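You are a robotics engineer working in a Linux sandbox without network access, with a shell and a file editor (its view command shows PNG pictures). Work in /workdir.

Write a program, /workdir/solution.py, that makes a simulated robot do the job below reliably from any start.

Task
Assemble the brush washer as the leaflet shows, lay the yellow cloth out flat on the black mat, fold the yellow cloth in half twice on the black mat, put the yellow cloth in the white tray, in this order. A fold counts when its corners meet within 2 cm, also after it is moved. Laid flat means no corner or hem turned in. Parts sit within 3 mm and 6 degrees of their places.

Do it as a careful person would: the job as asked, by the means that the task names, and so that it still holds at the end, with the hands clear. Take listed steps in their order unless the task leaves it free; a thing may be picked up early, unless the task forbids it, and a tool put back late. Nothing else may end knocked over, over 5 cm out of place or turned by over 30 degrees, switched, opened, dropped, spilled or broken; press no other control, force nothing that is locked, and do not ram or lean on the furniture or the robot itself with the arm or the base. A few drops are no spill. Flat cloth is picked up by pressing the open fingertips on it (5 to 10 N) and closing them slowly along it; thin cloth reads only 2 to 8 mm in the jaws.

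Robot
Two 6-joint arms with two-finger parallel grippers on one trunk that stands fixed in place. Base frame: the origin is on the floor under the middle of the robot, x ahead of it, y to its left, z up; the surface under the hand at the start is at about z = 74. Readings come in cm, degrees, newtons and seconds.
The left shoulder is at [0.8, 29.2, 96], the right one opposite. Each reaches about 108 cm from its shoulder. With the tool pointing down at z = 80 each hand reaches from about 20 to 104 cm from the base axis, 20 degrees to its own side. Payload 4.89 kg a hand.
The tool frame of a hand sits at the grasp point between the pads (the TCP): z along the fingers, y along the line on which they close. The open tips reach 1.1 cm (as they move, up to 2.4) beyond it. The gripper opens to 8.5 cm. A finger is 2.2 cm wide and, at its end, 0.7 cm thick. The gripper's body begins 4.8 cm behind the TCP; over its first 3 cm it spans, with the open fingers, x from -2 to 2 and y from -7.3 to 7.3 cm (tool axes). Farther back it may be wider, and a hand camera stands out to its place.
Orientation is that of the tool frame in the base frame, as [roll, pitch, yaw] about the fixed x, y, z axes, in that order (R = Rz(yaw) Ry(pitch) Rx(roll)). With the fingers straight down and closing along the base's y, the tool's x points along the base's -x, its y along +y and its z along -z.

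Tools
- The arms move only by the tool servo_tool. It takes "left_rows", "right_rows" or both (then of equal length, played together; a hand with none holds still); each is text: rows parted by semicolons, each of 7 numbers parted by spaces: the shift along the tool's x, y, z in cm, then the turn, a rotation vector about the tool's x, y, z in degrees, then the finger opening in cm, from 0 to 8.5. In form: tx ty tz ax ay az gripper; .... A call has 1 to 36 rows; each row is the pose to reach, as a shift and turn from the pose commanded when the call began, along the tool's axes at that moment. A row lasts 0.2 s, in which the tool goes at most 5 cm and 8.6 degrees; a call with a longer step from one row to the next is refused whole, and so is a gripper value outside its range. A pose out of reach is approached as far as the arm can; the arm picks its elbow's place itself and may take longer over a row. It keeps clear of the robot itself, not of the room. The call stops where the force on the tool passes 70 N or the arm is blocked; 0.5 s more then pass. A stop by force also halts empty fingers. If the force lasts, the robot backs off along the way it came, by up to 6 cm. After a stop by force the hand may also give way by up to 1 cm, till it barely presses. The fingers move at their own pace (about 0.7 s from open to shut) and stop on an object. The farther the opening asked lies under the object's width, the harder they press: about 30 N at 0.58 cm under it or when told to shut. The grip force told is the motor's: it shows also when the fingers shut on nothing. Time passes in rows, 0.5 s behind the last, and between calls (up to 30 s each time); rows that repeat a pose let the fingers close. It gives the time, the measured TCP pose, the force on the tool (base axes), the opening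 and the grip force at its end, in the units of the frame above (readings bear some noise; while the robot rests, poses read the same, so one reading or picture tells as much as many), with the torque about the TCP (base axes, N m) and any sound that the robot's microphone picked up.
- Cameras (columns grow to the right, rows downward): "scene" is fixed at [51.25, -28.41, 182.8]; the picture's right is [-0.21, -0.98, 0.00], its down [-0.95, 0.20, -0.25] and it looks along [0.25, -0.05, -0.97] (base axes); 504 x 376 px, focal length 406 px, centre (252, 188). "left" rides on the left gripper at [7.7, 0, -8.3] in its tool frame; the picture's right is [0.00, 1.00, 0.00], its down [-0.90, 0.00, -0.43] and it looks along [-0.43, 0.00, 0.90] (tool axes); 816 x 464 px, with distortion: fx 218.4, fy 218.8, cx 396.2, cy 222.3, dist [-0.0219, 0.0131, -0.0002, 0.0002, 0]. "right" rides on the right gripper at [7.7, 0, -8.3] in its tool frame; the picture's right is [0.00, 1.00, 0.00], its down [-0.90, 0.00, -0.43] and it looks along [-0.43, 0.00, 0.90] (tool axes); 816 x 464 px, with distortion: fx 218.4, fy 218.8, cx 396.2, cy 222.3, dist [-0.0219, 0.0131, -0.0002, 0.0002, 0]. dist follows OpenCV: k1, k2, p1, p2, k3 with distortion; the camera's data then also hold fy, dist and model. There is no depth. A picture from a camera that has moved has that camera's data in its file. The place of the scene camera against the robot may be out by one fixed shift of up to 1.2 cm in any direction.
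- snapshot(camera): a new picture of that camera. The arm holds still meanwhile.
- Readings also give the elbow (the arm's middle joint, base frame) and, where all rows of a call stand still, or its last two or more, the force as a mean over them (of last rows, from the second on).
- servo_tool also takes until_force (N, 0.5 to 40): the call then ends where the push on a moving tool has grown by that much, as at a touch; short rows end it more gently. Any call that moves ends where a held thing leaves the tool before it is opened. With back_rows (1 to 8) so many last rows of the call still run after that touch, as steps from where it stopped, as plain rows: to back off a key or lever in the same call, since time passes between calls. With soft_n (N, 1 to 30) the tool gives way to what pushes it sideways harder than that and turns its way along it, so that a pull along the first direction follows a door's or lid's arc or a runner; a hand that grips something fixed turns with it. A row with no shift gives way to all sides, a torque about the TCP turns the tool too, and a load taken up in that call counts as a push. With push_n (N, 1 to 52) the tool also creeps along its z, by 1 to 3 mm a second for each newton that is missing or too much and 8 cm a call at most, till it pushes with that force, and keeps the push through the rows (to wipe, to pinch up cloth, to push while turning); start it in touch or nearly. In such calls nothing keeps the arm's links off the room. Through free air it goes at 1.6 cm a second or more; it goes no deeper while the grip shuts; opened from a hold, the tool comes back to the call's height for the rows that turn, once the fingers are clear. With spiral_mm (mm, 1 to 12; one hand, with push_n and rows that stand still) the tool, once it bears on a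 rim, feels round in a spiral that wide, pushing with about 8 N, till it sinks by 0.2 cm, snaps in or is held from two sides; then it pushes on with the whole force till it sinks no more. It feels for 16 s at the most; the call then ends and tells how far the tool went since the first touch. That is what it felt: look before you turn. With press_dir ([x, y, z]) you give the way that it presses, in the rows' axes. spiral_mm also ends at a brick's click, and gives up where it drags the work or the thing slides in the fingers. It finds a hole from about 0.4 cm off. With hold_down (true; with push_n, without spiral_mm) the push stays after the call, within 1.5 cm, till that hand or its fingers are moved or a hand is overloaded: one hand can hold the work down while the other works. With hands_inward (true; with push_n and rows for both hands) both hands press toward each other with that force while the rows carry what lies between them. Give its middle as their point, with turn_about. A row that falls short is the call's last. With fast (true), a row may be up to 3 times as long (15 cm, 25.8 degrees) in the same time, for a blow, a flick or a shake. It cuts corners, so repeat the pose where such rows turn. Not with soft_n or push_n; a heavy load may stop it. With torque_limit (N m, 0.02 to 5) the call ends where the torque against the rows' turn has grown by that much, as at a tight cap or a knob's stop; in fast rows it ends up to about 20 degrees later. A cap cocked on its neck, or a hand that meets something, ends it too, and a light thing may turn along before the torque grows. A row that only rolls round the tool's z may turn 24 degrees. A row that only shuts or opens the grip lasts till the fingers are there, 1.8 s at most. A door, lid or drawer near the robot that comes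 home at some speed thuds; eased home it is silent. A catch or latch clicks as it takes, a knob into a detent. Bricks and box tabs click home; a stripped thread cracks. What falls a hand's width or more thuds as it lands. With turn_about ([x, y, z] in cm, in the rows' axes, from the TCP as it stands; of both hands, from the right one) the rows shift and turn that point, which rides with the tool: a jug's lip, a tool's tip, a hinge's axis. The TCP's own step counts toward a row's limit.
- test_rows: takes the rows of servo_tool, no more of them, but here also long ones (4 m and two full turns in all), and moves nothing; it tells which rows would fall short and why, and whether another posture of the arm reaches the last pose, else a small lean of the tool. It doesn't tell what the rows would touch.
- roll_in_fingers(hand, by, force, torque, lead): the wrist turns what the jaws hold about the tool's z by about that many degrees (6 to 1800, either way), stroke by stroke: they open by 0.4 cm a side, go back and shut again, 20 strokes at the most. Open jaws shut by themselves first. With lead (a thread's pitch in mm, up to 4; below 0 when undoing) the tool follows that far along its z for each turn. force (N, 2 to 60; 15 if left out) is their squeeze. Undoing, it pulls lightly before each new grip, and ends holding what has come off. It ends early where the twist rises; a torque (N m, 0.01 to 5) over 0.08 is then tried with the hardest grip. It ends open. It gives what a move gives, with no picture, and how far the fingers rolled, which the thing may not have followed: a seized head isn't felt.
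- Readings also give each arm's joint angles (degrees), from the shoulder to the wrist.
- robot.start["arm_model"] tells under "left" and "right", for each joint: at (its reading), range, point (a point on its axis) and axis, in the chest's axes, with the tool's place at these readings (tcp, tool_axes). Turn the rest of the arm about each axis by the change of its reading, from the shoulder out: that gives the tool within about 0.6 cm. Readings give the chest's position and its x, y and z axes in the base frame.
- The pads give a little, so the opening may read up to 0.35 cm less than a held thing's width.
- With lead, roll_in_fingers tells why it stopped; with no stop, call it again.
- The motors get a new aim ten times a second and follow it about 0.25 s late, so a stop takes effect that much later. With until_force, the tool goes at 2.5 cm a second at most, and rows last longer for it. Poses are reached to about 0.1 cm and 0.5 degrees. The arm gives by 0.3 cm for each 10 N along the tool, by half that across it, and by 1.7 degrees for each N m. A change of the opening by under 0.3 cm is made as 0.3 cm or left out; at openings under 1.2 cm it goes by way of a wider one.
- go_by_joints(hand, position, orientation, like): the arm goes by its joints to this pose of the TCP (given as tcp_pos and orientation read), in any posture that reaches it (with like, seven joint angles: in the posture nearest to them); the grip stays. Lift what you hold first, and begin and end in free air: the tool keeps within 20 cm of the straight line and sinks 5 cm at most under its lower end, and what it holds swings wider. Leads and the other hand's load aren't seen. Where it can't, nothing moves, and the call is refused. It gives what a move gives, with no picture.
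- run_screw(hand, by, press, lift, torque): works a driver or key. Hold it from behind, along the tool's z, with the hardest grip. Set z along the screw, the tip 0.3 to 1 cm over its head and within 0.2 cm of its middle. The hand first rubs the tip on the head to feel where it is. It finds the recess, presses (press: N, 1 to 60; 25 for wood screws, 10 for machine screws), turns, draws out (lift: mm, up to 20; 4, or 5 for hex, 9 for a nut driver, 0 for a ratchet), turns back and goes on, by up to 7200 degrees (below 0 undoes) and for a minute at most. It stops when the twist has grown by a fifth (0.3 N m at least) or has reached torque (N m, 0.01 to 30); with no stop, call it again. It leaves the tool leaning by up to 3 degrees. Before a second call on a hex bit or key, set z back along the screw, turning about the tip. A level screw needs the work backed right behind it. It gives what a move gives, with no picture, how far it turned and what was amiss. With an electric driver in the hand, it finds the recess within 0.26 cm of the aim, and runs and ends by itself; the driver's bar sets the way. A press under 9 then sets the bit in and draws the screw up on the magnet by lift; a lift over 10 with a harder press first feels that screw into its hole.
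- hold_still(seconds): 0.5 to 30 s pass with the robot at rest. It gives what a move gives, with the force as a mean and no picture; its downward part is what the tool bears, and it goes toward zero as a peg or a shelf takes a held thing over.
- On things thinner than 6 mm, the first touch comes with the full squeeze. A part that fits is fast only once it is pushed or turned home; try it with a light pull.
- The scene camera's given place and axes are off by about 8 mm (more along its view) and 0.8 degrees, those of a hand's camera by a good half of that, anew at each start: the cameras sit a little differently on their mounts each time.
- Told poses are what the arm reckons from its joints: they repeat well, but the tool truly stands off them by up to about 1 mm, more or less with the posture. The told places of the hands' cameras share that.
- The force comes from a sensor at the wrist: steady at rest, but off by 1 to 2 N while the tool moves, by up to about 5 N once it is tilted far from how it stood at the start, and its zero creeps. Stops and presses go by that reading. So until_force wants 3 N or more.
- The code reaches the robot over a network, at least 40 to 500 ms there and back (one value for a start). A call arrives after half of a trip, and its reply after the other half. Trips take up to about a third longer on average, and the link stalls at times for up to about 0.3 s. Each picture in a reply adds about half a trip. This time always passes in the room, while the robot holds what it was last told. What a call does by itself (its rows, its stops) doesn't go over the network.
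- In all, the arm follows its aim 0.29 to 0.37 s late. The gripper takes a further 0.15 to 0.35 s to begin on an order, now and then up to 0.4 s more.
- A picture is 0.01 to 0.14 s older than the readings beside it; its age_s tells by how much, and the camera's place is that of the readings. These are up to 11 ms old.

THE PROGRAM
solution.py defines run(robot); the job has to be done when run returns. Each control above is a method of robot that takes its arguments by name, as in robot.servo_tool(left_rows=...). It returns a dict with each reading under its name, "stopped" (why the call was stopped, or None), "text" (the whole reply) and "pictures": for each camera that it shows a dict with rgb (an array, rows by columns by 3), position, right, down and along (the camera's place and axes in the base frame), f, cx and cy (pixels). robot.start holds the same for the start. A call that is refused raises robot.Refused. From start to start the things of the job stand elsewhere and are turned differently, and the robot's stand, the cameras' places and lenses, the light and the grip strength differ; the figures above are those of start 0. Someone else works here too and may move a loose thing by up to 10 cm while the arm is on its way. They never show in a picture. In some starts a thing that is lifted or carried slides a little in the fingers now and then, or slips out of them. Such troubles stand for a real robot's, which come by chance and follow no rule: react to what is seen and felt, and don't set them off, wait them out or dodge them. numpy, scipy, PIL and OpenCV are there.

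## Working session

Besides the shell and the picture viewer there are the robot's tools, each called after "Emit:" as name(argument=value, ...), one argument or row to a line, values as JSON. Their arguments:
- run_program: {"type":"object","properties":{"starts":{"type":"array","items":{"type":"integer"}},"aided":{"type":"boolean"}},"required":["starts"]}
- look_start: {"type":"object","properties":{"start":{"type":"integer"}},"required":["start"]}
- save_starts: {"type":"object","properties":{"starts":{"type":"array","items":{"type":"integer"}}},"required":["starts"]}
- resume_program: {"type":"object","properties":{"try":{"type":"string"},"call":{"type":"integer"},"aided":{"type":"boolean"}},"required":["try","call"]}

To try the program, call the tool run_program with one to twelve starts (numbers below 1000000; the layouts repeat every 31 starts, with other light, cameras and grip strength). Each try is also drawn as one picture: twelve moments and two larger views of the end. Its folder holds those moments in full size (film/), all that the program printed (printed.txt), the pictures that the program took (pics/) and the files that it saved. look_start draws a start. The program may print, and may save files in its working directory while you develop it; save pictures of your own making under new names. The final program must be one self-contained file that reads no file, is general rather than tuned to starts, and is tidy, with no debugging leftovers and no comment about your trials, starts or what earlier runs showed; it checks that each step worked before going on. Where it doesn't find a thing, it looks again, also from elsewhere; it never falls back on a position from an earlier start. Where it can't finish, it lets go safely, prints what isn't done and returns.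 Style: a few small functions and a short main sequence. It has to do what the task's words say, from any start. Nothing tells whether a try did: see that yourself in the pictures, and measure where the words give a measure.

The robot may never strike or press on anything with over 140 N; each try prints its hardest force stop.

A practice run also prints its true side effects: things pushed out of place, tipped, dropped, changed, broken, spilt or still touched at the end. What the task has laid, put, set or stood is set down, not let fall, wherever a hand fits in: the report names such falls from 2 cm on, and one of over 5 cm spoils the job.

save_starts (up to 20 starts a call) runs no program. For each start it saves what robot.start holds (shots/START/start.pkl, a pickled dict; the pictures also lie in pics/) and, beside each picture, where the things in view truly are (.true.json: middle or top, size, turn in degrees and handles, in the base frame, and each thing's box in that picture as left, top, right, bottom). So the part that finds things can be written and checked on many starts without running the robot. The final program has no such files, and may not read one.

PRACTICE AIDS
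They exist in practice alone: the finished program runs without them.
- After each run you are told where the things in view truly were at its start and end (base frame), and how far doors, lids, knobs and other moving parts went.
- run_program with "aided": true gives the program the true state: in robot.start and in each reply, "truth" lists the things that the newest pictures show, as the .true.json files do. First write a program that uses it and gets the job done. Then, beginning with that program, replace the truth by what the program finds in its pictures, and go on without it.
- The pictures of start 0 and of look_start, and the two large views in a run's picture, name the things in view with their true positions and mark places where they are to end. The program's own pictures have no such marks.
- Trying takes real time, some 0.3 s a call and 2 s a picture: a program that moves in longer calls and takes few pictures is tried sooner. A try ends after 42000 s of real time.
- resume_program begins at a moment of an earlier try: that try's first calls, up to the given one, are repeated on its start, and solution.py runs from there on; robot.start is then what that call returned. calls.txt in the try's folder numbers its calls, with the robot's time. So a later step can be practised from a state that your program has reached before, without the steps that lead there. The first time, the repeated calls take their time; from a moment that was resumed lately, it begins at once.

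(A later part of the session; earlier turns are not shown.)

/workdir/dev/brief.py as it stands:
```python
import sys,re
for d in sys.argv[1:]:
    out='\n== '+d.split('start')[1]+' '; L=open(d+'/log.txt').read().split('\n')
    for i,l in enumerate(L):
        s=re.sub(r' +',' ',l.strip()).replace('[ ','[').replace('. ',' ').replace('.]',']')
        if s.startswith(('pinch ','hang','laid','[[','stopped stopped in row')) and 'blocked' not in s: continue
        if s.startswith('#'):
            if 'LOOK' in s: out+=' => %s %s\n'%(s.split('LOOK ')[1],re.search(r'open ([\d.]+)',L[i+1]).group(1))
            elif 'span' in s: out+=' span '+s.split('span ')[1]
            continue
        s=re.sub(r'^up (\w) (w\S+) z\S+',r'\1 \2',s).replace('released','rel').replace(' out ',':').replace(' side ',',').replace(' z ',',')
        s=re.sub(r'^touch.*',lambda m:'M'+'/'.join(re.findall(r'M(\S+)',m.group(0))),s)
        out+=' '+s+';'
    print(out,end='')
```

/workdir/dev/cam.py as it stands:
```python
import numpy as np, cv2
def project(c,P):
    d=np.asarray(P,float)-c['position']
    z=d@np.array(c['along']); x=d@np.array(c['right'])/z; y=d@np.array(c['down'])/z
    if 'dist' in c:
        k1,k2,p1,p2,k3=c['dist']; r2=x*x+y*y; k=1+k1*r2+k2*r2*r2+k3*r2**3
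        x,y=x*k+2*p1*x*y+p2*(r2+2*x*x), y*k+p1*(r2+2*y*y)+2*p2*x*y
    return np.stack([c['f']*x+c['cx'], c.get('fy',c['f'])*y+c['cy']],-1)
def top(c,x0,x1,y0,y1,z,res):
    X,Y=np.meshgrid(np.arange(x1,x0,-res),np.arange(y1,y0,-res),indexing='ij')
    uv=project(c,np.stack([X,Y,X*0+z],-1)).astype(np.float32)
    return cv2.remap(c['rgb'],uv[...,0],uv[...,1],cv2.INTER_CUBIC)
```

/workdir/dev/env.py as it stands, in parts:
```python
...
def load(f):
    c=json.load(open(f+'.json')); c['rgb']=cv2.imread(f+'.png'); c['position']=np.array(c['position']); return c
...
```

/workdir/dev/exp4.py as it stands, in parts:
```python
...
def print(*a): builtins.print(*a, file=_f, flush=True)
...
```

```bash
cd /workdir; python dev/brief.py runs/009_start{2,4,13,21,9,17,27,3,18,5,6,11} | cut -c1-420
```

```text
== 2  VARIANT A 0; => heap 0.28
 l w0.00 c3[2.4 -0.1 1 ]; r w0.35 c2[2.2 0.3 0.2]; MISS ['left']; l w0.00 c3[2.4 -0.5 0.4]; MISS ['left']; l w0.00 c3[2.3 -0.6 0.1]; MISS ['left']; GAVE UP; => r1 0.28
 ;
== 4  VARIANT A 1; => heap 0.31
 l w0.16 c3[1.7 0 -0.7]; r w0.36 c2[1.6 2 0.8]; span 19.6 rel l c3:-1.1,2.2,0.6; rel r c2:-0.7,-3.3,0.2; => r1 0.67
 l w0.16 c0[0 0 0.1]; r w0.23 c3[0.1 0.1 0.1]; span 21.3 rel l c0:2.3,-0.8,0.2; rel r c3:1.1,1.1,1.0; => r2 0.84
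 EDGES [22.43 28.53 20.12 27.78]; l w0.23 c1[-0.3 -0 -1.4]; r w0.20 c0[-0.2 -0 -0.4]; span 24.2 rel l c1:2.4,0.1,1.3; rel r c0:2.6,0.4,0.2; => r2 0.99
 EDGES [27.49 27.62 29.41 28.91]; l w0.16 c2[0.3 0 -1.2]; r w0.23 c1[0.3 -0 -1.5]; rel l c2:2.3,0.0,1.2 c3:3.1,0.2,0.1; rel r c0:3.3,-0.4,0.6 c1:2.6,-0.4,1.6; => f1 0.5
 FOLD1 err [0.7 -0.4 1.1] [-0.5 -0.5 1 ]; overhang -2.1499999999999986 1.2000000000000028 0.09999999999999432; l w0.00; r w0.00; GAVE UP; => f2 0.5
 ;
== 13  VARIANT A 2; => heap 0.33
 l w0.00 c3[1.3 -0.4 0.3]; r w0.25 c2[3.4 0.4 -0.4]; MISS ['left']; l w0.33 c3[1.2 -0 -1.2]; span 22.3 rel l c3:3.3,-1.1,2.6; rel r c2:-0.6,-2.5,0.7; => r1 0.88
 l w0.15 c0[-0 0 0.2]; r w0.00 c3[0.6 -1.4 0 ]; MISS ['right']; r w0.35 c3[0.1 -0.1 -1.3]; span 25.0 rel l c0:2.3,-0.6,0.1; rel r c3:1.9,-0.4,0.1; => r2 0.95
 EDGES [28.02 28.75 28.82 25.35]; l w0.28 c1[-0.7 0.1 -1.3]; r w0.20 c0[-0.3 -0.1 0.1]; span 26.2 rel l c1:2.1,-1.3,1.2; rel r c0:0.3,-0.9,0.1; => r2 0.95
 EDGES [26.2 27.67 28.9 28.14]; l w0.20 c2[0.5 0.1 -1.4]; r w0.25 c1[0.6 -0.1 -1.4]; span 25.0 rel l c2:3.2,-0.4,0.6; rel r c1:2.7,0.3,1.3; => r2 0.99
 EDGES [29.1 28.33 28.91 29 ]; l w0.25 c3[-0.5 0.1 -0.2]; r w0.20 c2[-0.1 -0.1 0 ]; rel l c0:3.1,-0.1,0.2 c3:1.6,-0.6,0.3; rel r c1:3.1,-0.1,0.2 c2:1.8,0.7,1.7; => f1 0.5
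 FOLD1 err [1.4 -0.7 0.1] [-1.5 -0.4 1.5]; overhang 0.7999999999999972 0.29999999999999716 0.20000000000000284; l w0.00; r w0.00; GAVE UP; => f2 0.5
 ;
== 21  VARIANT A 3; => heap 0.33
 l w0.00 c3[2.2 -2.4 1.2]; r w0.23 c2[2.2 2.6 1.2]; MISS ['left']; l w0.16 c3[1.8 0 -0.6]; span 20.1 rel l c3:-1.2,3.0,0.4; rel r; => r1 0.76
== 9  VARIANT B 4; => heap 0.26
 l w0.33 c3[2.1 -3.3 0.9]; r w0.29 c2[2.2 0.1 -0.3]; span 13.0 rel l c3:-5.1,1.7,2.6; rel r c2:3.8,-0.8,1.3; => r1 0.66
 l w0.00 c0[-0.1 3 1.5]; r w0.15 c3[-0 -0.1 0.2]; MISS ['left']; l w0.24 c0[-0 -0.1 0.1]; span 20.7 rel l c0:1.9,-2.4,0.4; rel r; => r2 0.68
 EDGES [18.61 26.27 19.63 17.28]; l w0.29 c1[-0.1 -0.1 -1.1]; r w0.24 c0[-0.4 -0.1 -0 ]; span 23.7 rel l c1:0.4,-0.5,1.7; rel r c0:2.3,-0.2,0.3; => r2 0.97
 EDGES [29.06 25.55 28.55 29.6 ]; l w0.20 c2[0.1 0 -1 ]; r w0.24 c1[-0 -0.1 -1.7]; span 25.5 rel l c2:2.5,-1.0,0.5; rel r c1:1.8,0.3,1.6; => r2 1.0
 EDGES [29.21 27.5 27.84 29.31]; l w0.15 c3[0.1 0 -0 ]; r w0.00 c0[-0 2.4 1.6]; MISS ['right']; r w0.29 c0[0 0 -0.2]; rel l c2:2.4,1.8,0.1 c3:0.2,1.9,0.3; rel r c0:5.3,0.3,1.1 c1:7.0,-0.1,-0.1; => f1 0.52
 FOLD1 err [1.5 -1.6 0.2] [1.5 0.9 1.2]; r w0.24; l w0.24 c2[0.6 -0.1 -0.1] c3[-0.1 -0 -1.8]; span2 8.8; rel l c1:2.0,-4.8,1.7 c2:2.5,1.0,0.3 c3:2.8,-0.5,0.8; rel r; => f2 0.31
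 FOLD2 spread 9.9 [[-4.0, -2.6, -0.0], [4.0, 3.0, 0.8], [-0.5, -0.8, -0.6], [0.5, 0.5, -0.1]]; TRAY nose 0; r w0.20; rel r; => tray 0.28
 FINAL spread 15.6 [[-6.1, 4.1, -0.6], [4.4, -7.4, -0.4], [1.7, 0.6, 1.5], [-0.1, 2.7, -0.6]]; ;
== 17  VARIANT B 5; => heap 0.29
 l w0.21 c3[2.1 -0.4 -0.6]; r w0.23 c2[1.5 0.1 -0 ]; span 25.6 rel l c3:-0.3,2.4,0.4; rel r c2:1.1,-0.6,2.6; => r1 0.81
 l w0.16 c0[0.1 -0 -0 ]; r w0.21 c3[0.4 0.1 -0.5]; span 20.6 rel l c0:2.0,-1.3,0.1; rel r c3:1.9,-0.5,0.7; => r2 0.88
 EDGES [22.84 28.46 23.27 28.92]; l w0.23 c1[-0.4 -0 -1.3]; r w0.21 c0[-0.3 -0.1 -0.3]; span 24.1 rel l c1:2.3,-0.6,1.5; rel r c0:2.3,0.4,0.2; => r2 0.99
 EDGES [26.69 26.93 29.16 29.45]; l w0.16 c2[-0.3 -0 0 ]; r w0.23 c1[0.8 -0.1 -1.4]; span 24.4 rel l c2:1.6,-0.6,1.9; rel r c1:3.5,0.1,1.3; => r2 0.99
 EDGES [28.27 27.33 27.73 28.77]; l w0.23 c3[-0.2 0 -1.9]; r w0.21 c0[0.2 -0 -0.3]; rel l c2:3.1,-0.1,0.7 c3:1.9,0.3,2.0; rel r c0:2.8,-0.3,0.9 c1:3.6,-0.4,0.1; => f1 0.51
 FOLD1 err [0.6 -1.1 1.3] [0.6 0.5 0.8]; r w0.48; l w0.32 c2[-0.1 -0 -0.3] c3[0.4 -0.1 -2.3]; span2 9.1; rel l c0:3.5,3.7,-1.3 c1:2.7,-3.7,1.0 c2:1.3,0.3,1.2 c3:2.7,0.5,2.7; rel r; => f2 0.29
 FOLD2 spread 7.8 [[-3.1, -1.8, -2.2], [2.7, 2.9, 0.1], [0.8, -0.9, 0.3], [-0.3, -0.1, 1.8]]; TRAY nose 1; r w0.21; rel r; => tray 0.31
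 FINAL spread 12.4 [[-6.3, 5.1, 0.6], [1.0, -1.0, -1.8], [3.2, -2.8, -0.2], [2.0, -1.2, 1.3]]; ;
== 27  VARIANT B 6; => heap 0.33
 l w0.26 c3[1.7 0 -0.2]; r w0.26 c2[1.6 0 0.1]; span 26.1 rel l c3:2.9,0.0,1.7; rel r c2:-0.0,-0.8,1.3; => r1 0.91
 l w0.19 c0[-0.1 0.1 0.1]; r w0.26 c3[-0.3 -0.1 -1.8]; span 25.0 rel l c0:2.4,-1.9,0.1; rel r c3:3.0,-0.2,1.6; => r2 0.99
 EDGES [27.46 28.93 28.95 29.43]; l w0.26 c1[0.6 -0 -1.3]; r w0.00 c2[0 0.3 0.2]; MISS ['right']; r w0.19 c2[0 0.1 -1.9]; rel l c0:3.4,-0.1,0.9 c1:2.2,-0.5,1.6; rel r c2:2.5,-0.2,1.6 c3:3.2,0.1,0.3; => f1 0.51
 FOLD1 err [1.1 -0.5 0.7] [0.2 0.7 1.3]; r w0.26; l w0.29 c0[0.6 0.1 -0.7] c1[-0.7 -0.1 -3.3]; span2 9.2; rel l c0:2.9,1.3,0.2 c1:3.8,-0.3,1.5 c2:2.8,1.3,-3.0 c3:4.0,-1.6,0.9; rel r; => f2 0.27
 FOLD2 spread 5.0 [[-0.5, -1.2, 0.3], [0.0, 0.6, 1.6], [-0.4, -1.2, -2.9], [0.8, 1.7, 1.0]]; TRAY nose 0; r w0.35; rel r; => tray 0.25
 FINAL spread 5.4 [[0.0, 0.3, 0.4], [1.0, 0.5, 1.1], [-1.9, 2.0, -0.8], [0.8, -2.7, -0.6]]; ;
== 3  VARIANT C 7; => heap 0.29
 l w0.19 c3[1.9 -0 -0.6]; r w0.31 c2[1.4 -0 -0.3]; span 26.2 rel l c3:-0.9,2.3,0.4; rel r c2:3.0,0.9,1.6; => r1 0.89
== 18  VARIANT C 8; => heap 0.26
 l w0.20 c3[1.5 -0.1 -0.8]; r w0.32 c2[2.1 0.1 -1.3]; span 15.5 rel l c3:1.5,0.5,0.9; rel r c2:1.4,-2.0,2.1; => r1 0.62
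 l w0.20 c0[-0.1 0.2 0.2]; r w0.28 c3[2.1 -0.4 -1.7]; span 22.7 rel l c0:2.5,-0.5,0.1; rel r c3:2.0,-1.7,1.4; => r2 0.97
 EDGES [27 28.35 29.05 27.94]; l w0.20 c1[-0.5 0.1 -1.3]; r w0.20 c0[0.1 -0.1 -0.5]; span 24.0 rel l c1:2.4,-0.2,1.3; rel r c0:2.9,0.4,0.1; => r2 0.98
 EDGES [28.35 27.43 29.23 28.77]; l w0.16 c2[-0 0 0.2]; r w0.20 c1[0.4 -0.1 -1.4]; rel l c2:1.9,0.3,2.0 c3:3.6,0.3,0.4; rel r c0:3.1,-0.1,0.5 c1:2.4,-0.6,1.4; => f1 0.5
 FOLD1 err [1.2 -1.1 1.6] [-0.1 -0.8 0.9]; r w0.24; l w0.36 c3[0.1 -0.1 0.3] c2[-0.1 -0.1 -2.8]; span2 9.1; rel l c0:4.0,0.4,0.1 c1:3.5,-0.3,0.1 c2:3.7,-0.8,2.8 c3:1.6,-0.3,0.4; rel r; => f2 0.26
 FOLD2 spread 3.2 [[-1.0, 0.1, -0.8], [-0.1, 0.2, -0.8], [0.1, 0.7, 2.0], [1.2, -1.1, -0.5]]; TRAY nose 0; r w0.52; rel r; => tray 0.26
 FINAL spread 2.4 [[-0.6, -0.1, -0.6], [0.1, 0.3, -0.6], [-0.1, 0.8, 1.4], [0.6, -0.9, -0.3]]; ;
== 5  VARIANT C 9; => heap 0.32
 l w0.00 c3[2.6 -1.3 1.2]; r w0.26 c2[3.7 1.8 0.1]; MISS ['left']; l w0.00 c3[2.2 -0.8 1 ]; MISS ['left']; l w0.19 c3[2.4 -0.4 1 ]; span 22.4 rel l c3:-0.1,2.1,0.8; rel r c2:0.6,-4.3,2.0; => r1 0.7
 stopped stopped in row 7 (left hand): the arm was blocked (hand on the other arm); the commanded pose is now the measured one; l w0.00 c0[-1.5 1.6 1.5]; r w0.32 c3[0.4 -0.5 0.9]; MISS ['left']; stopped stopped in row 1 (left hand): the arm was blocked (arm near the other arm); the commanded pose is now the measured one; l w0.00 c0[-1.6 1.6 1.9]; MISS ['left']; stopped stopped in row 1 (right hand): the arm was block
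 EDGES [21.33 21.51 18.08 26.28]; stopped stopped in row 6 (right hand): the arm was blocked (forearm on the other arm); the commanded pose is now the measured one; l w0.00 c0[-0.7 1.9 2.3]; r w0.00 c3[-1 -2.9 1.3]; MISS ['left', 'right']; stopped stopped in row 1 (left hand): the arm was blocked (hand on the other arm); the commanded pose is now the measured one; stopped stopped in row 1 (left hand): the arm was blo
 EDGES [20.61 21.51 18.08 25.54]; stopped stopped in row 6 (right hand): the arm was blocked (forearm on the other arm); the commanded pose is now the measured one; l w0.00 c0[-0.2 0.4 2.2]; r w0.00 c3[-2.1 -3.5 1 ]; MISS ['left', 'right']; stopped stopped in row 2 (left hand): the arm was blocked (hand on the other arm); the commanded pose is now the measured one; stopped stopped in row 5 (left hand): the arm was bl
 EDGES [20.61 21.51 18.08 25.54]; ;
== 6  VARIANT C 10; => heap 0.36
 l w0.00 c3[2.4 -2.5 1.4]; r w0.23 c2[3.3 1.4 0.3]; MISS ['left']; l w0.29 c3[1.8 0 -0.2]; span 22.6 rel l c3:2.4,0.5,2.2; rel r c2:6.6,1.4,1.2; => r1 0.9
 l w0.17 c0[-0.1 0.1 0.1]; r w0.23 c3[0.2 -0 -2.9]; span 24.4 rel l c0:2.2,-1.7,0.1; rel r c3:3.7,-1.0,0.8; => r2 1.0
 EDGES [28.03 28.75 29.23 29.1 ]; l w0.20 c1[-0.4 -0.1 -1.3]; r w0.17 c0[-0.2 -0.1 0 ]; rel l c1:1.6,-0.5,1.8 c2:3.2,0.3,0.1; rel r c0:2.4,-0.3,0.6 c3:3.2,0.0,0.2; => f1 0.51
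 FOLD1 err [1.7 -0.6 1.7] [-0.4 -0.8 0.4]; r w0.20; l w0.32 c2[-0.4 -0.1 -0.1] c1[0.9 -0 -2.2]; span2 9.3; rel l c0:3.3,-1.3,0.7 c1:3.4,-0.8,1.8 c2:3.1,-0.2,0.1 c3:3.2,1.4,0.1; rel r; => f2 0.26
 FOLD2 spread 2.7 [[0.7, 0.8, 0.0], [0.3, 0.5, 1.1], [0.1, -0.1, -0.6], [-1.1, -1.1, -0.6]]; TRAY nose 0; r w0.20; rel r c0:-4.0,4.1,0.3; => tray 0.27
 FINAL spread 16.1 [[8.6, 2.9, -0.1], [2.3, 3.3, 0.8], [-5.2, -1.9, -0.4], [-5.8, -4.4, -0.5]]; ;
== 11  VARIANT C 11; => heap 0.32
 l w0.21 c3[1.8 -0.5 1 ]; r w0.25 c2[1.3 1.2 0.4]; span 18.8 rel l c3:-2.1,1.8,1.4; rel r; => r1 0.78
 stopped stopped in row 9 (left hand): the arm was blocked (hand on the other arm); the commanded pose is now the measured one; l w0.25 c0[-0.4 0 0.2]; r w0.00 c3[0.7 0.8 1.4]; MISS ['right']; r w0.00 c3[-0 1.4 1.6]; MISS ['right']; r w0.00 c3[-0.5 1.2 1.2]; MISS ['right']; GAVE UP; => r2 0.77
 EDGES [21.14 21.6 22.26 23 ]; stopped stopped in row 6 (right hand): the arm was blocked (forearm on the other arm); the commanded pose is now the measured one; stopped stopped in row 3 (left hand): the arm was blocked (hand on the other arm); the commanded pose is now the measured one; l w0.00 c0[-0.6 1.5 1.9]; r w0.00 c3[-1.7 -2.7 1.8]; MISS ['left', 'right']; stopped stopped in row 6 (left hand): the arm was bloc
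 EDGES [21.14 21.6 22.26 23 ]; stopped stopped in row 6 (right hand): the arm was blocked (forearm on the other arm); the commanded pose is now the measured one; l w0.00 c0[-0.5 1.4 2.1]; r w0.00 c3[-1.6 -2.9 1.8]; MISS ['left', 'right']; stopped stopped in row 1 (left hand): the arm was blocked (hand on the other arm); the commanded pose is now the measured one; stopped stopped in row 3 (left hand): the arm was bloc
 EDGES [21.14 21.6 22.26 23 ]; ;
```

```bash
cd /workdir; S=200 python dev/sheet.py 'look' 8 runs/009_start{4,13,9,17,27,18,5,6,11}
```

```text
(no output)
```

View /workdir/viz/a.png

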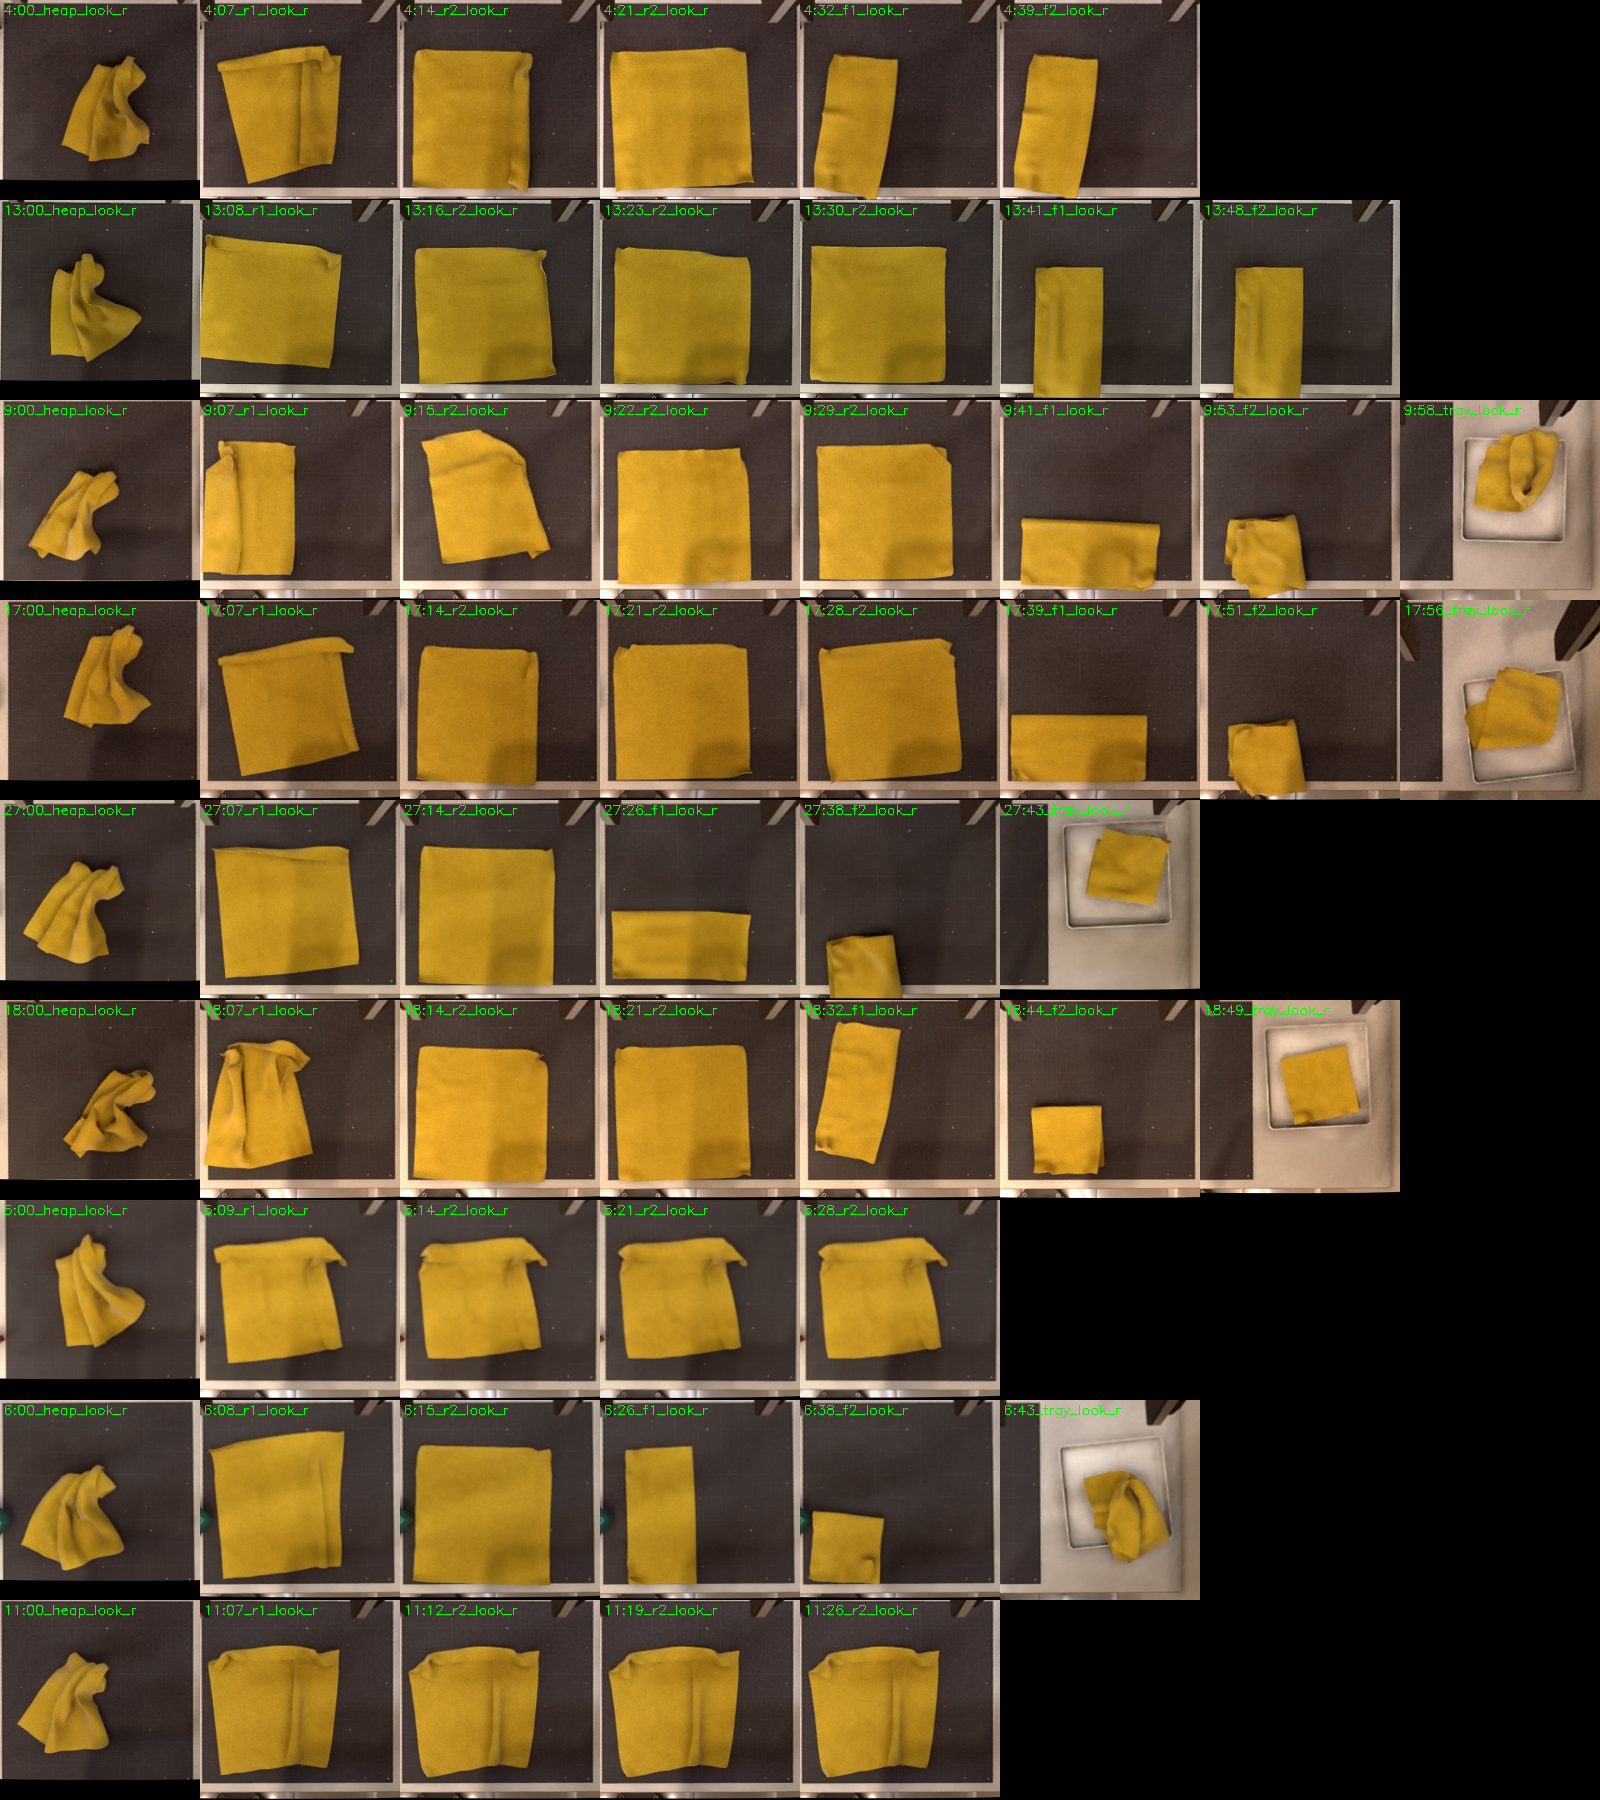

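```bash
cd /workdir; grep -A1 -E "at edge" runs/009_start{4,13}/log.txt | cut -c1-260; S=300 R=130 python dev/sheet.py 'f2_(pre|in|up)' 6 runs/009_start{4,13}; O=viz/b.png S=260 R=110 python dev/sheet.py 'f1_(up|mid|near|laid|after)_l|f2_(up|hang|near|laid|after)_l|tray_(up|after)' 6 runs/009_start{18,6}
```

```text
runs/009_start4/log.txt:#86 t=163 real=1444 at edge | l [ 49.51 -14.36  81.65] F[0.6, 1.5, 0.0] w7.05 | r [ 49.29 -28.78  83.65] F[-1.4, -2.2, -2.1] w7.05 
runs/009_start4/log.txt-      [[87.5, -18.5, 74.8], [87.0, -19.0, 75.8], [59.5, -14.7, 75.4], [58.8, -14.3, 74.3]] open 0.5 top 75.9
--
runs/009_start13/log.txt:#117 t=213 real=1941 at edge | l [ 49.47 -19.64  82.21] F[-0.1, 1.2, 0.0] w7.05 | r [ 49.16 -34.01  84.37] F[-1.3, -1.6, 0.3] w7.00 
runs/009_start13/log.txt-      [[55.5, -19.1, 74.4], [84.1, -19.3, 74.4], [82.6, -19.7, 75.9], [56.9, -19.8, 74.5]] open 0.5 top 76.0
```

View /workdir/viz/a.png

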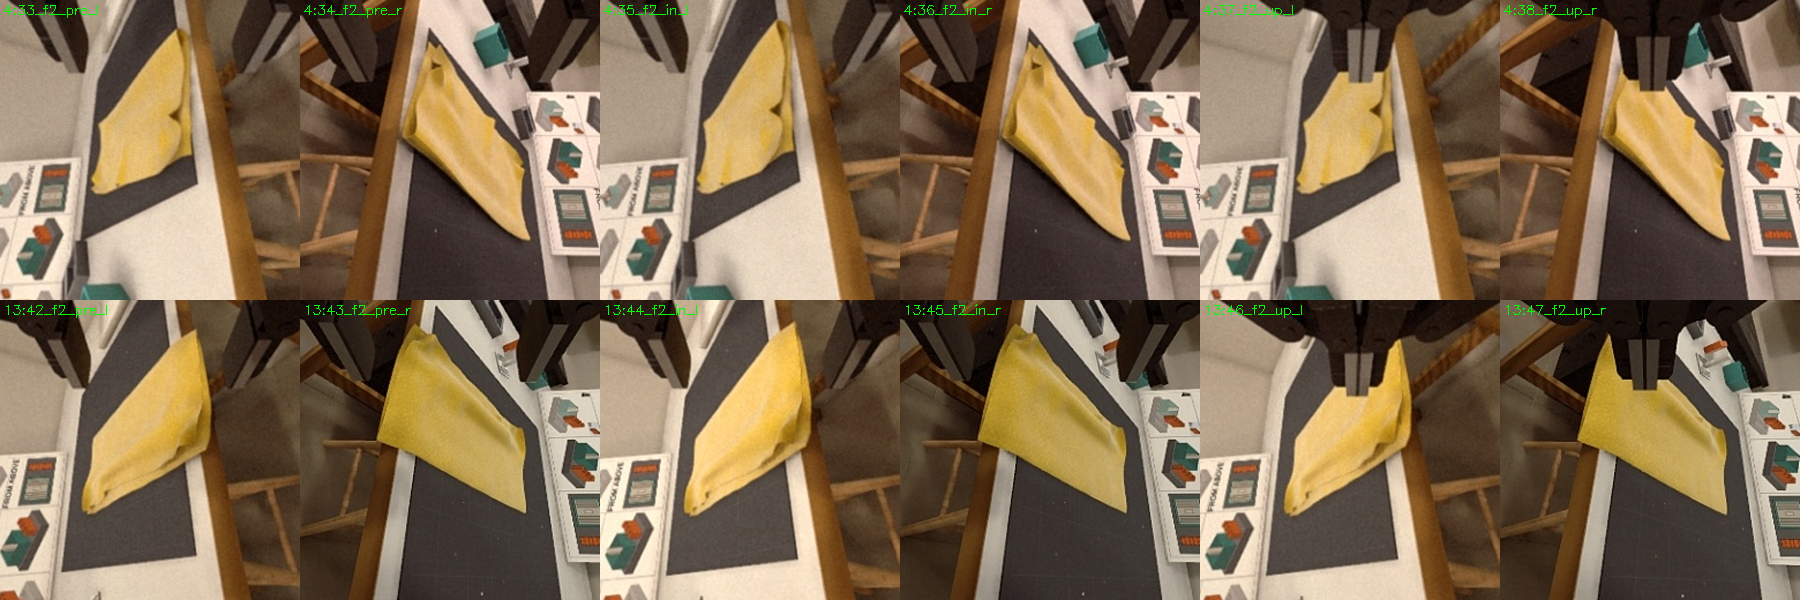

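View /workdir/viz/b.png

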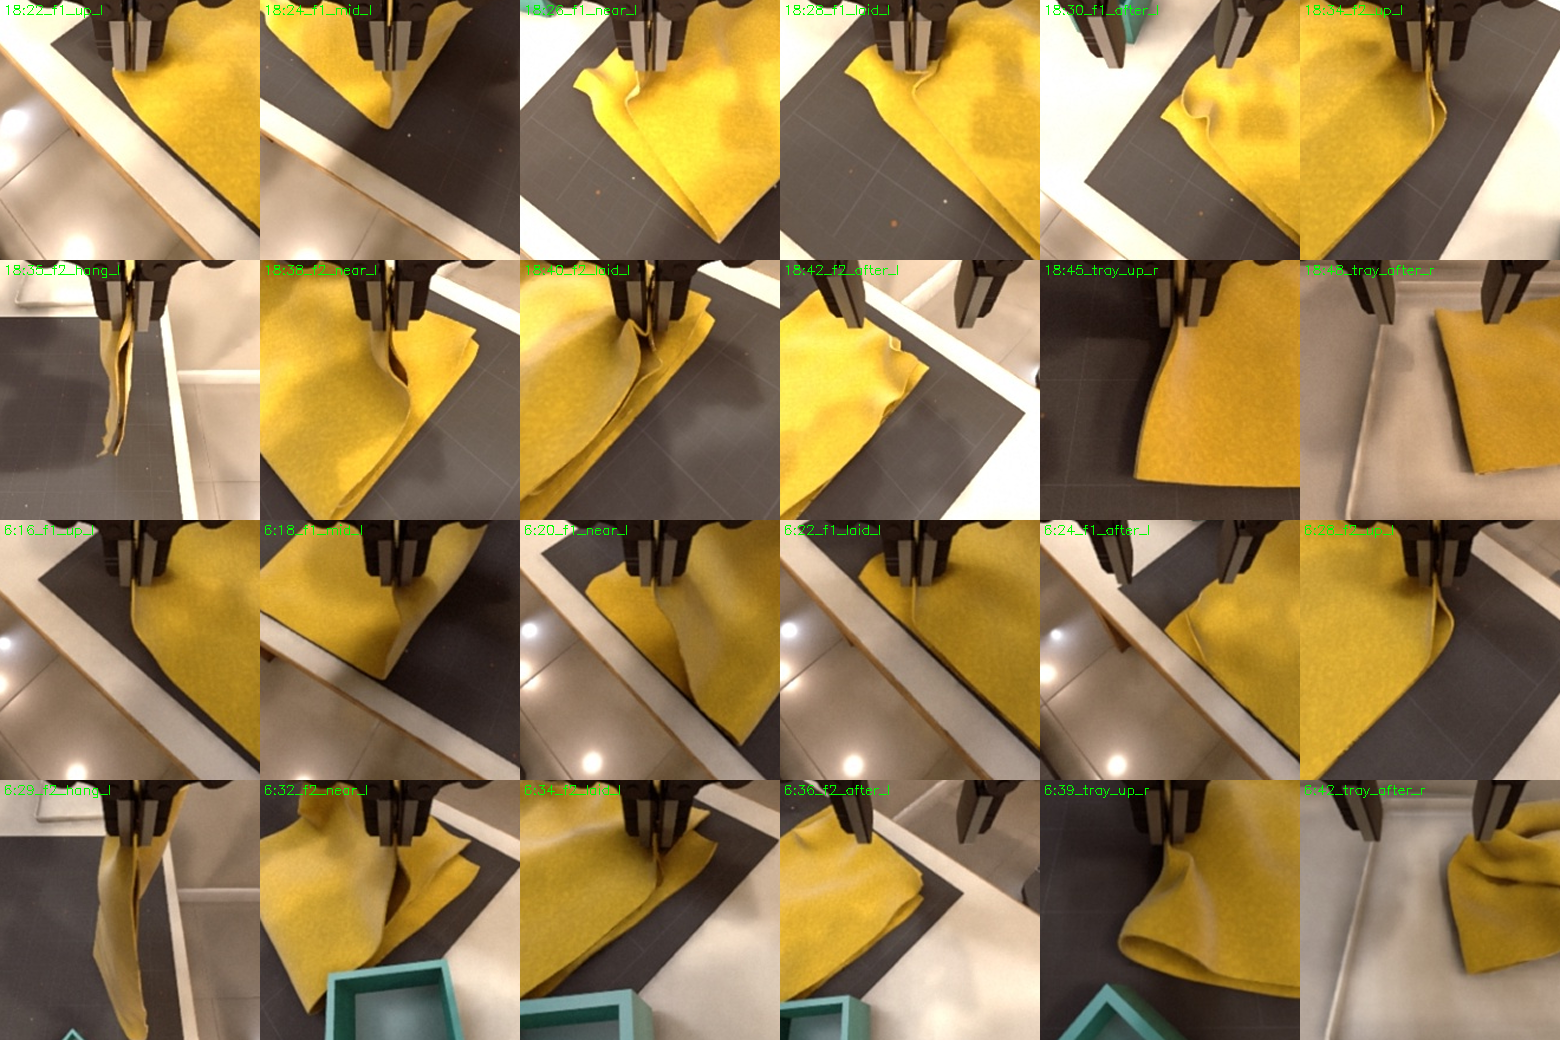

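```bash
cd /workdir
cat dev/cam.py dev/env.py; python - <<'EOF'
import pickle,numpy as np,cv2
V=pickle.load(open('/workdir/runs/006_start0/views.pkl','rb'))
for v in V: print(v['hand'],np.round(v['pos'],1),np.round(v['rpy']),v['w'], v['pic'].keys() if v is V[0] else '')
ims=[cv2.resize(cv2.rotate(v['pic']['rgb'][:,:,::-1].copy(),cv2.ROTATE_180),(408,232),interpolation=cv2.INTER_AREA) for v in V[:16]]
while len(ims)%4: ims.append(ims[0]*0)
cv2.imwrite('/workdir/viz/a.png',np.vstack([np.hstack(ims[k:k+4]) for k in range(0,len(ims),4)]))
print(V[0]['truth'])
EOF
```

```text
import numpy as np, cv2
def project(c,P):
    d=np.asarray(P,float)-c['position']
    z=d@np.array(c['along']); x=d@np.array(c['right'])/z; y=d@np.array(c['down'])/z
    if 'dist' in c:
        k1,k2,p1,p2,k3=c['dist']; r2=x*x+y*y; k=1+k1*r2+k2*r2*r2+k3*r2**3
        x,y=x*k+2*p1*x*y+p2*(r2+2*x*x), y*k+p1*(r2+2*y*y)+2*p2*x*y
    return np.stack([c['f']*x+c['cx'], c.get('fy',c['f'])*y+c['cy']],-1)
def top(c,x0,x1,y0,y1,z,res):
    X,Y=np.meshgrid(np.arange(x1,x0,-res),np.arange(y1,y0,-res),indexing='ij')
    uv=project(c,np.stack([X,Y,X*0+z],-1)).astype(np.float32)
    return cv2.remap(c['rgb'],uv[...,0],uv[...,1],cv2.INTER_CUBIC)
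import pickle,json,sys; sys.path.insert(0,'dev')
from cam import *
def load(f):
    c=json.load(open(f+'.json')); c['rgb']=cv2.imread(f+'.png'); c['position']=np.array(c['position']); return c
def ray(c,u,v):
    K=np.array([[c['f'],0,c['cx']],[0,c.get('fy',c['f']),c['cy']],[0,0,1]])
    x,y=cv2.undistortPoints(np.array([[[u,v]]],float),K,np.array(c.get('dist',[0]*5),float))[0,0]
    d=np.array(c['along'])+x*np.array(c['right'])+y*np.array(c['down']); return d/np.linalg.norm(d)
def tri(obs):
    A=0;b=0
    for c,u,v in obs:
        d=ray(c,u,v); M=np.eye(3)-np.outer(d,d); A=A+M;b=b+M@c['position']
    return np.linalg.solve(A,b)
def onz(c,u,v,z):
    d=ray(c,u,v); return c['position']+d*(z-c['position'][2])/d[2]
if __name__=='__main__':
    np.set_printoptions(precision=1,suppress=True)
    d='runs/003_start0/pics/'; L=lambda k:load(d+f'{k:03d}_left'); F=lambda k,u,v:(L(k),815-u,463-v)
    print('cabinet far corner',tri([F(2,326,228),F(4,1130-816,247),F(7,281,712-464),F(11,273,1140-928)]))
    print('cabinet near corner',tri([F(2,192,405),F(18,292,172),F(21,950-816,158),F(23,85,708-464)]))
    print('leaflet top left',tri([F(2,358,159),F(4,1169-816,150),F(9,1151-816,525-464)]))
    print('leaflet top right',tri([F(4,1427-816,150),F(7,563,613-464)]))
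    print('leaflet bottom',onz(*F(2,371,314),74),onz(*F(2,564,288),74))
    print('table near left',onz(*F(25,908-816,855-464),74),'far right',onz(*F(2,672,244),74))
    c=load('start0/pics/000_right'); print('table near right',onz(c,167,183,74), onz(c,808,176,74))
    print('mat',onz(c,356,194,74.2),onz(c,602,192,74.2),onz(c,369,349,74.2))
    c=pickle.load(open('shots/0/start.pkl','rb'))['pictures']['scene']
    cv2.imwrite('viz/a.png',top(c,20,135,-110,50,74,0.15)[:,:,::-1])
right [ 78.8 -32.8 102. ] [180.   0. 180.] 8.51 dict_keys(['position', 'right', 'down', 'along', 'f', 'cx', 'cy', 'fy', 'dist', 'model', 'age_s', 'rgb'])
right [ 72.9 -38.6  96. ] [-180.   10.  100.] 8.51 
right [ 80.8 -26.7  96. ] [-180.   10. -100.] 8.51 
right [ 76.8 -22.8 100. ] [180.   0. -30.] 8.51 
right [86.8 -4.6 90.1] [ 180.    0. -120.] 8.51 
right [70.8 -0.7 88. ] [-180.    0.  -90.] 8.51 
right [70.8 -2.7 90. ] [-180.   10.  180.] 8.51 
left [ 73.8  -7.7 101.9] [180.  10. 130.] 8.51 
left [ 66.9 -12.7  94. ] [180.  10.  70.] 8.51 
left [70.8 -4.7 98. ] [-180.    0.   10.] 8.51 
left [70.8 -4.4 96.3] [180.   0. -21.] 8.51 
left [70.8 -4.4 96.3] [180.   0. -21.] 8.51 
left [72.8  5.3 88. ] [-180.    0.  100.] 8.51 
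left [ 64.7 -12.7  91.9] [180.  20. 180.] 8.51 
left [90.8 -4.9 86.2] [-164.    0. -121.] 3.04 
left [67.1 -7.3 86.6] [180.  -0.  62.] 4.05 
left [74.6 -7.5 86.3] [-180.   -0.  138.] 8.04 
left [78.7  6.7 86.5] [180.   0.  68.] 8.51 
[{'name': 'brush washer base', 'centre': [78.7, 6.7, 75.1], 'size': [11.0, 6.8, 2.2], 'yaw': 68.0, 'tilt': 0, 'foot_top_z': [74.0, 76.2]}, {'name': 'rinsing tank', 'centre': [74.6, -7.5, 76.2], 'size': [5.4, 5.4, 4.4], 'yaw': -132.0, 'tilt': 0, 'foot_top_z': [74.0, 78.4]}, {'name': 'scrubbing plate', 'centre': [91.3, -5.1, 76.9], 'size': [4.6, 4.6, 5.8], 'yaw': 149.0, 'tilt': 0, 'foot_top_z': [74.0, 79.8]}, {'name': 'notched brush rest', 'centre': [67.1, -7.3, 76.0], 'size': [1.4, 5.4, 4.1], 'yaw': -28.0, 'tilt': 0, 'foot_top_z': [74.0, 78.1]}, {'name': 'yellow cloth', 'centre': [80.0, -34.7, 75.9], 'corners': [[85.3, -27.4, 75.1], [66.5, -29.0, 74.3], [76.5, -46.1, 75.4], [89.5, -35.7, 77.1]], 'top_z': 80.2, 'own_corners': [[78.6, -31.5, 74.5], [85.7, -35.6, 74.3], [76.1, -45.2, 74.3], [66.5, -29.0, 74.3]], 'lies_open': 0.32}, {'name': 'black mat', 'top': [78.8, -32.7, 74.2], 'size': [42.0, 40.0], 'yaw': -90.0}, {'name': 'white tray', 'top': [79.1, -68.6, 74.4], 'size': [21.2, 21.2], 'yaw': -78.0}, {'name': 'brush washer leaflet', 'centre': [111.7, -18.1, 87.3], 'size': [42.0, 19.3, 26.5], 'yaw': -80.0, 'tilt': 0, 'foot_top_z': [74.0, 100.5]}]
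```

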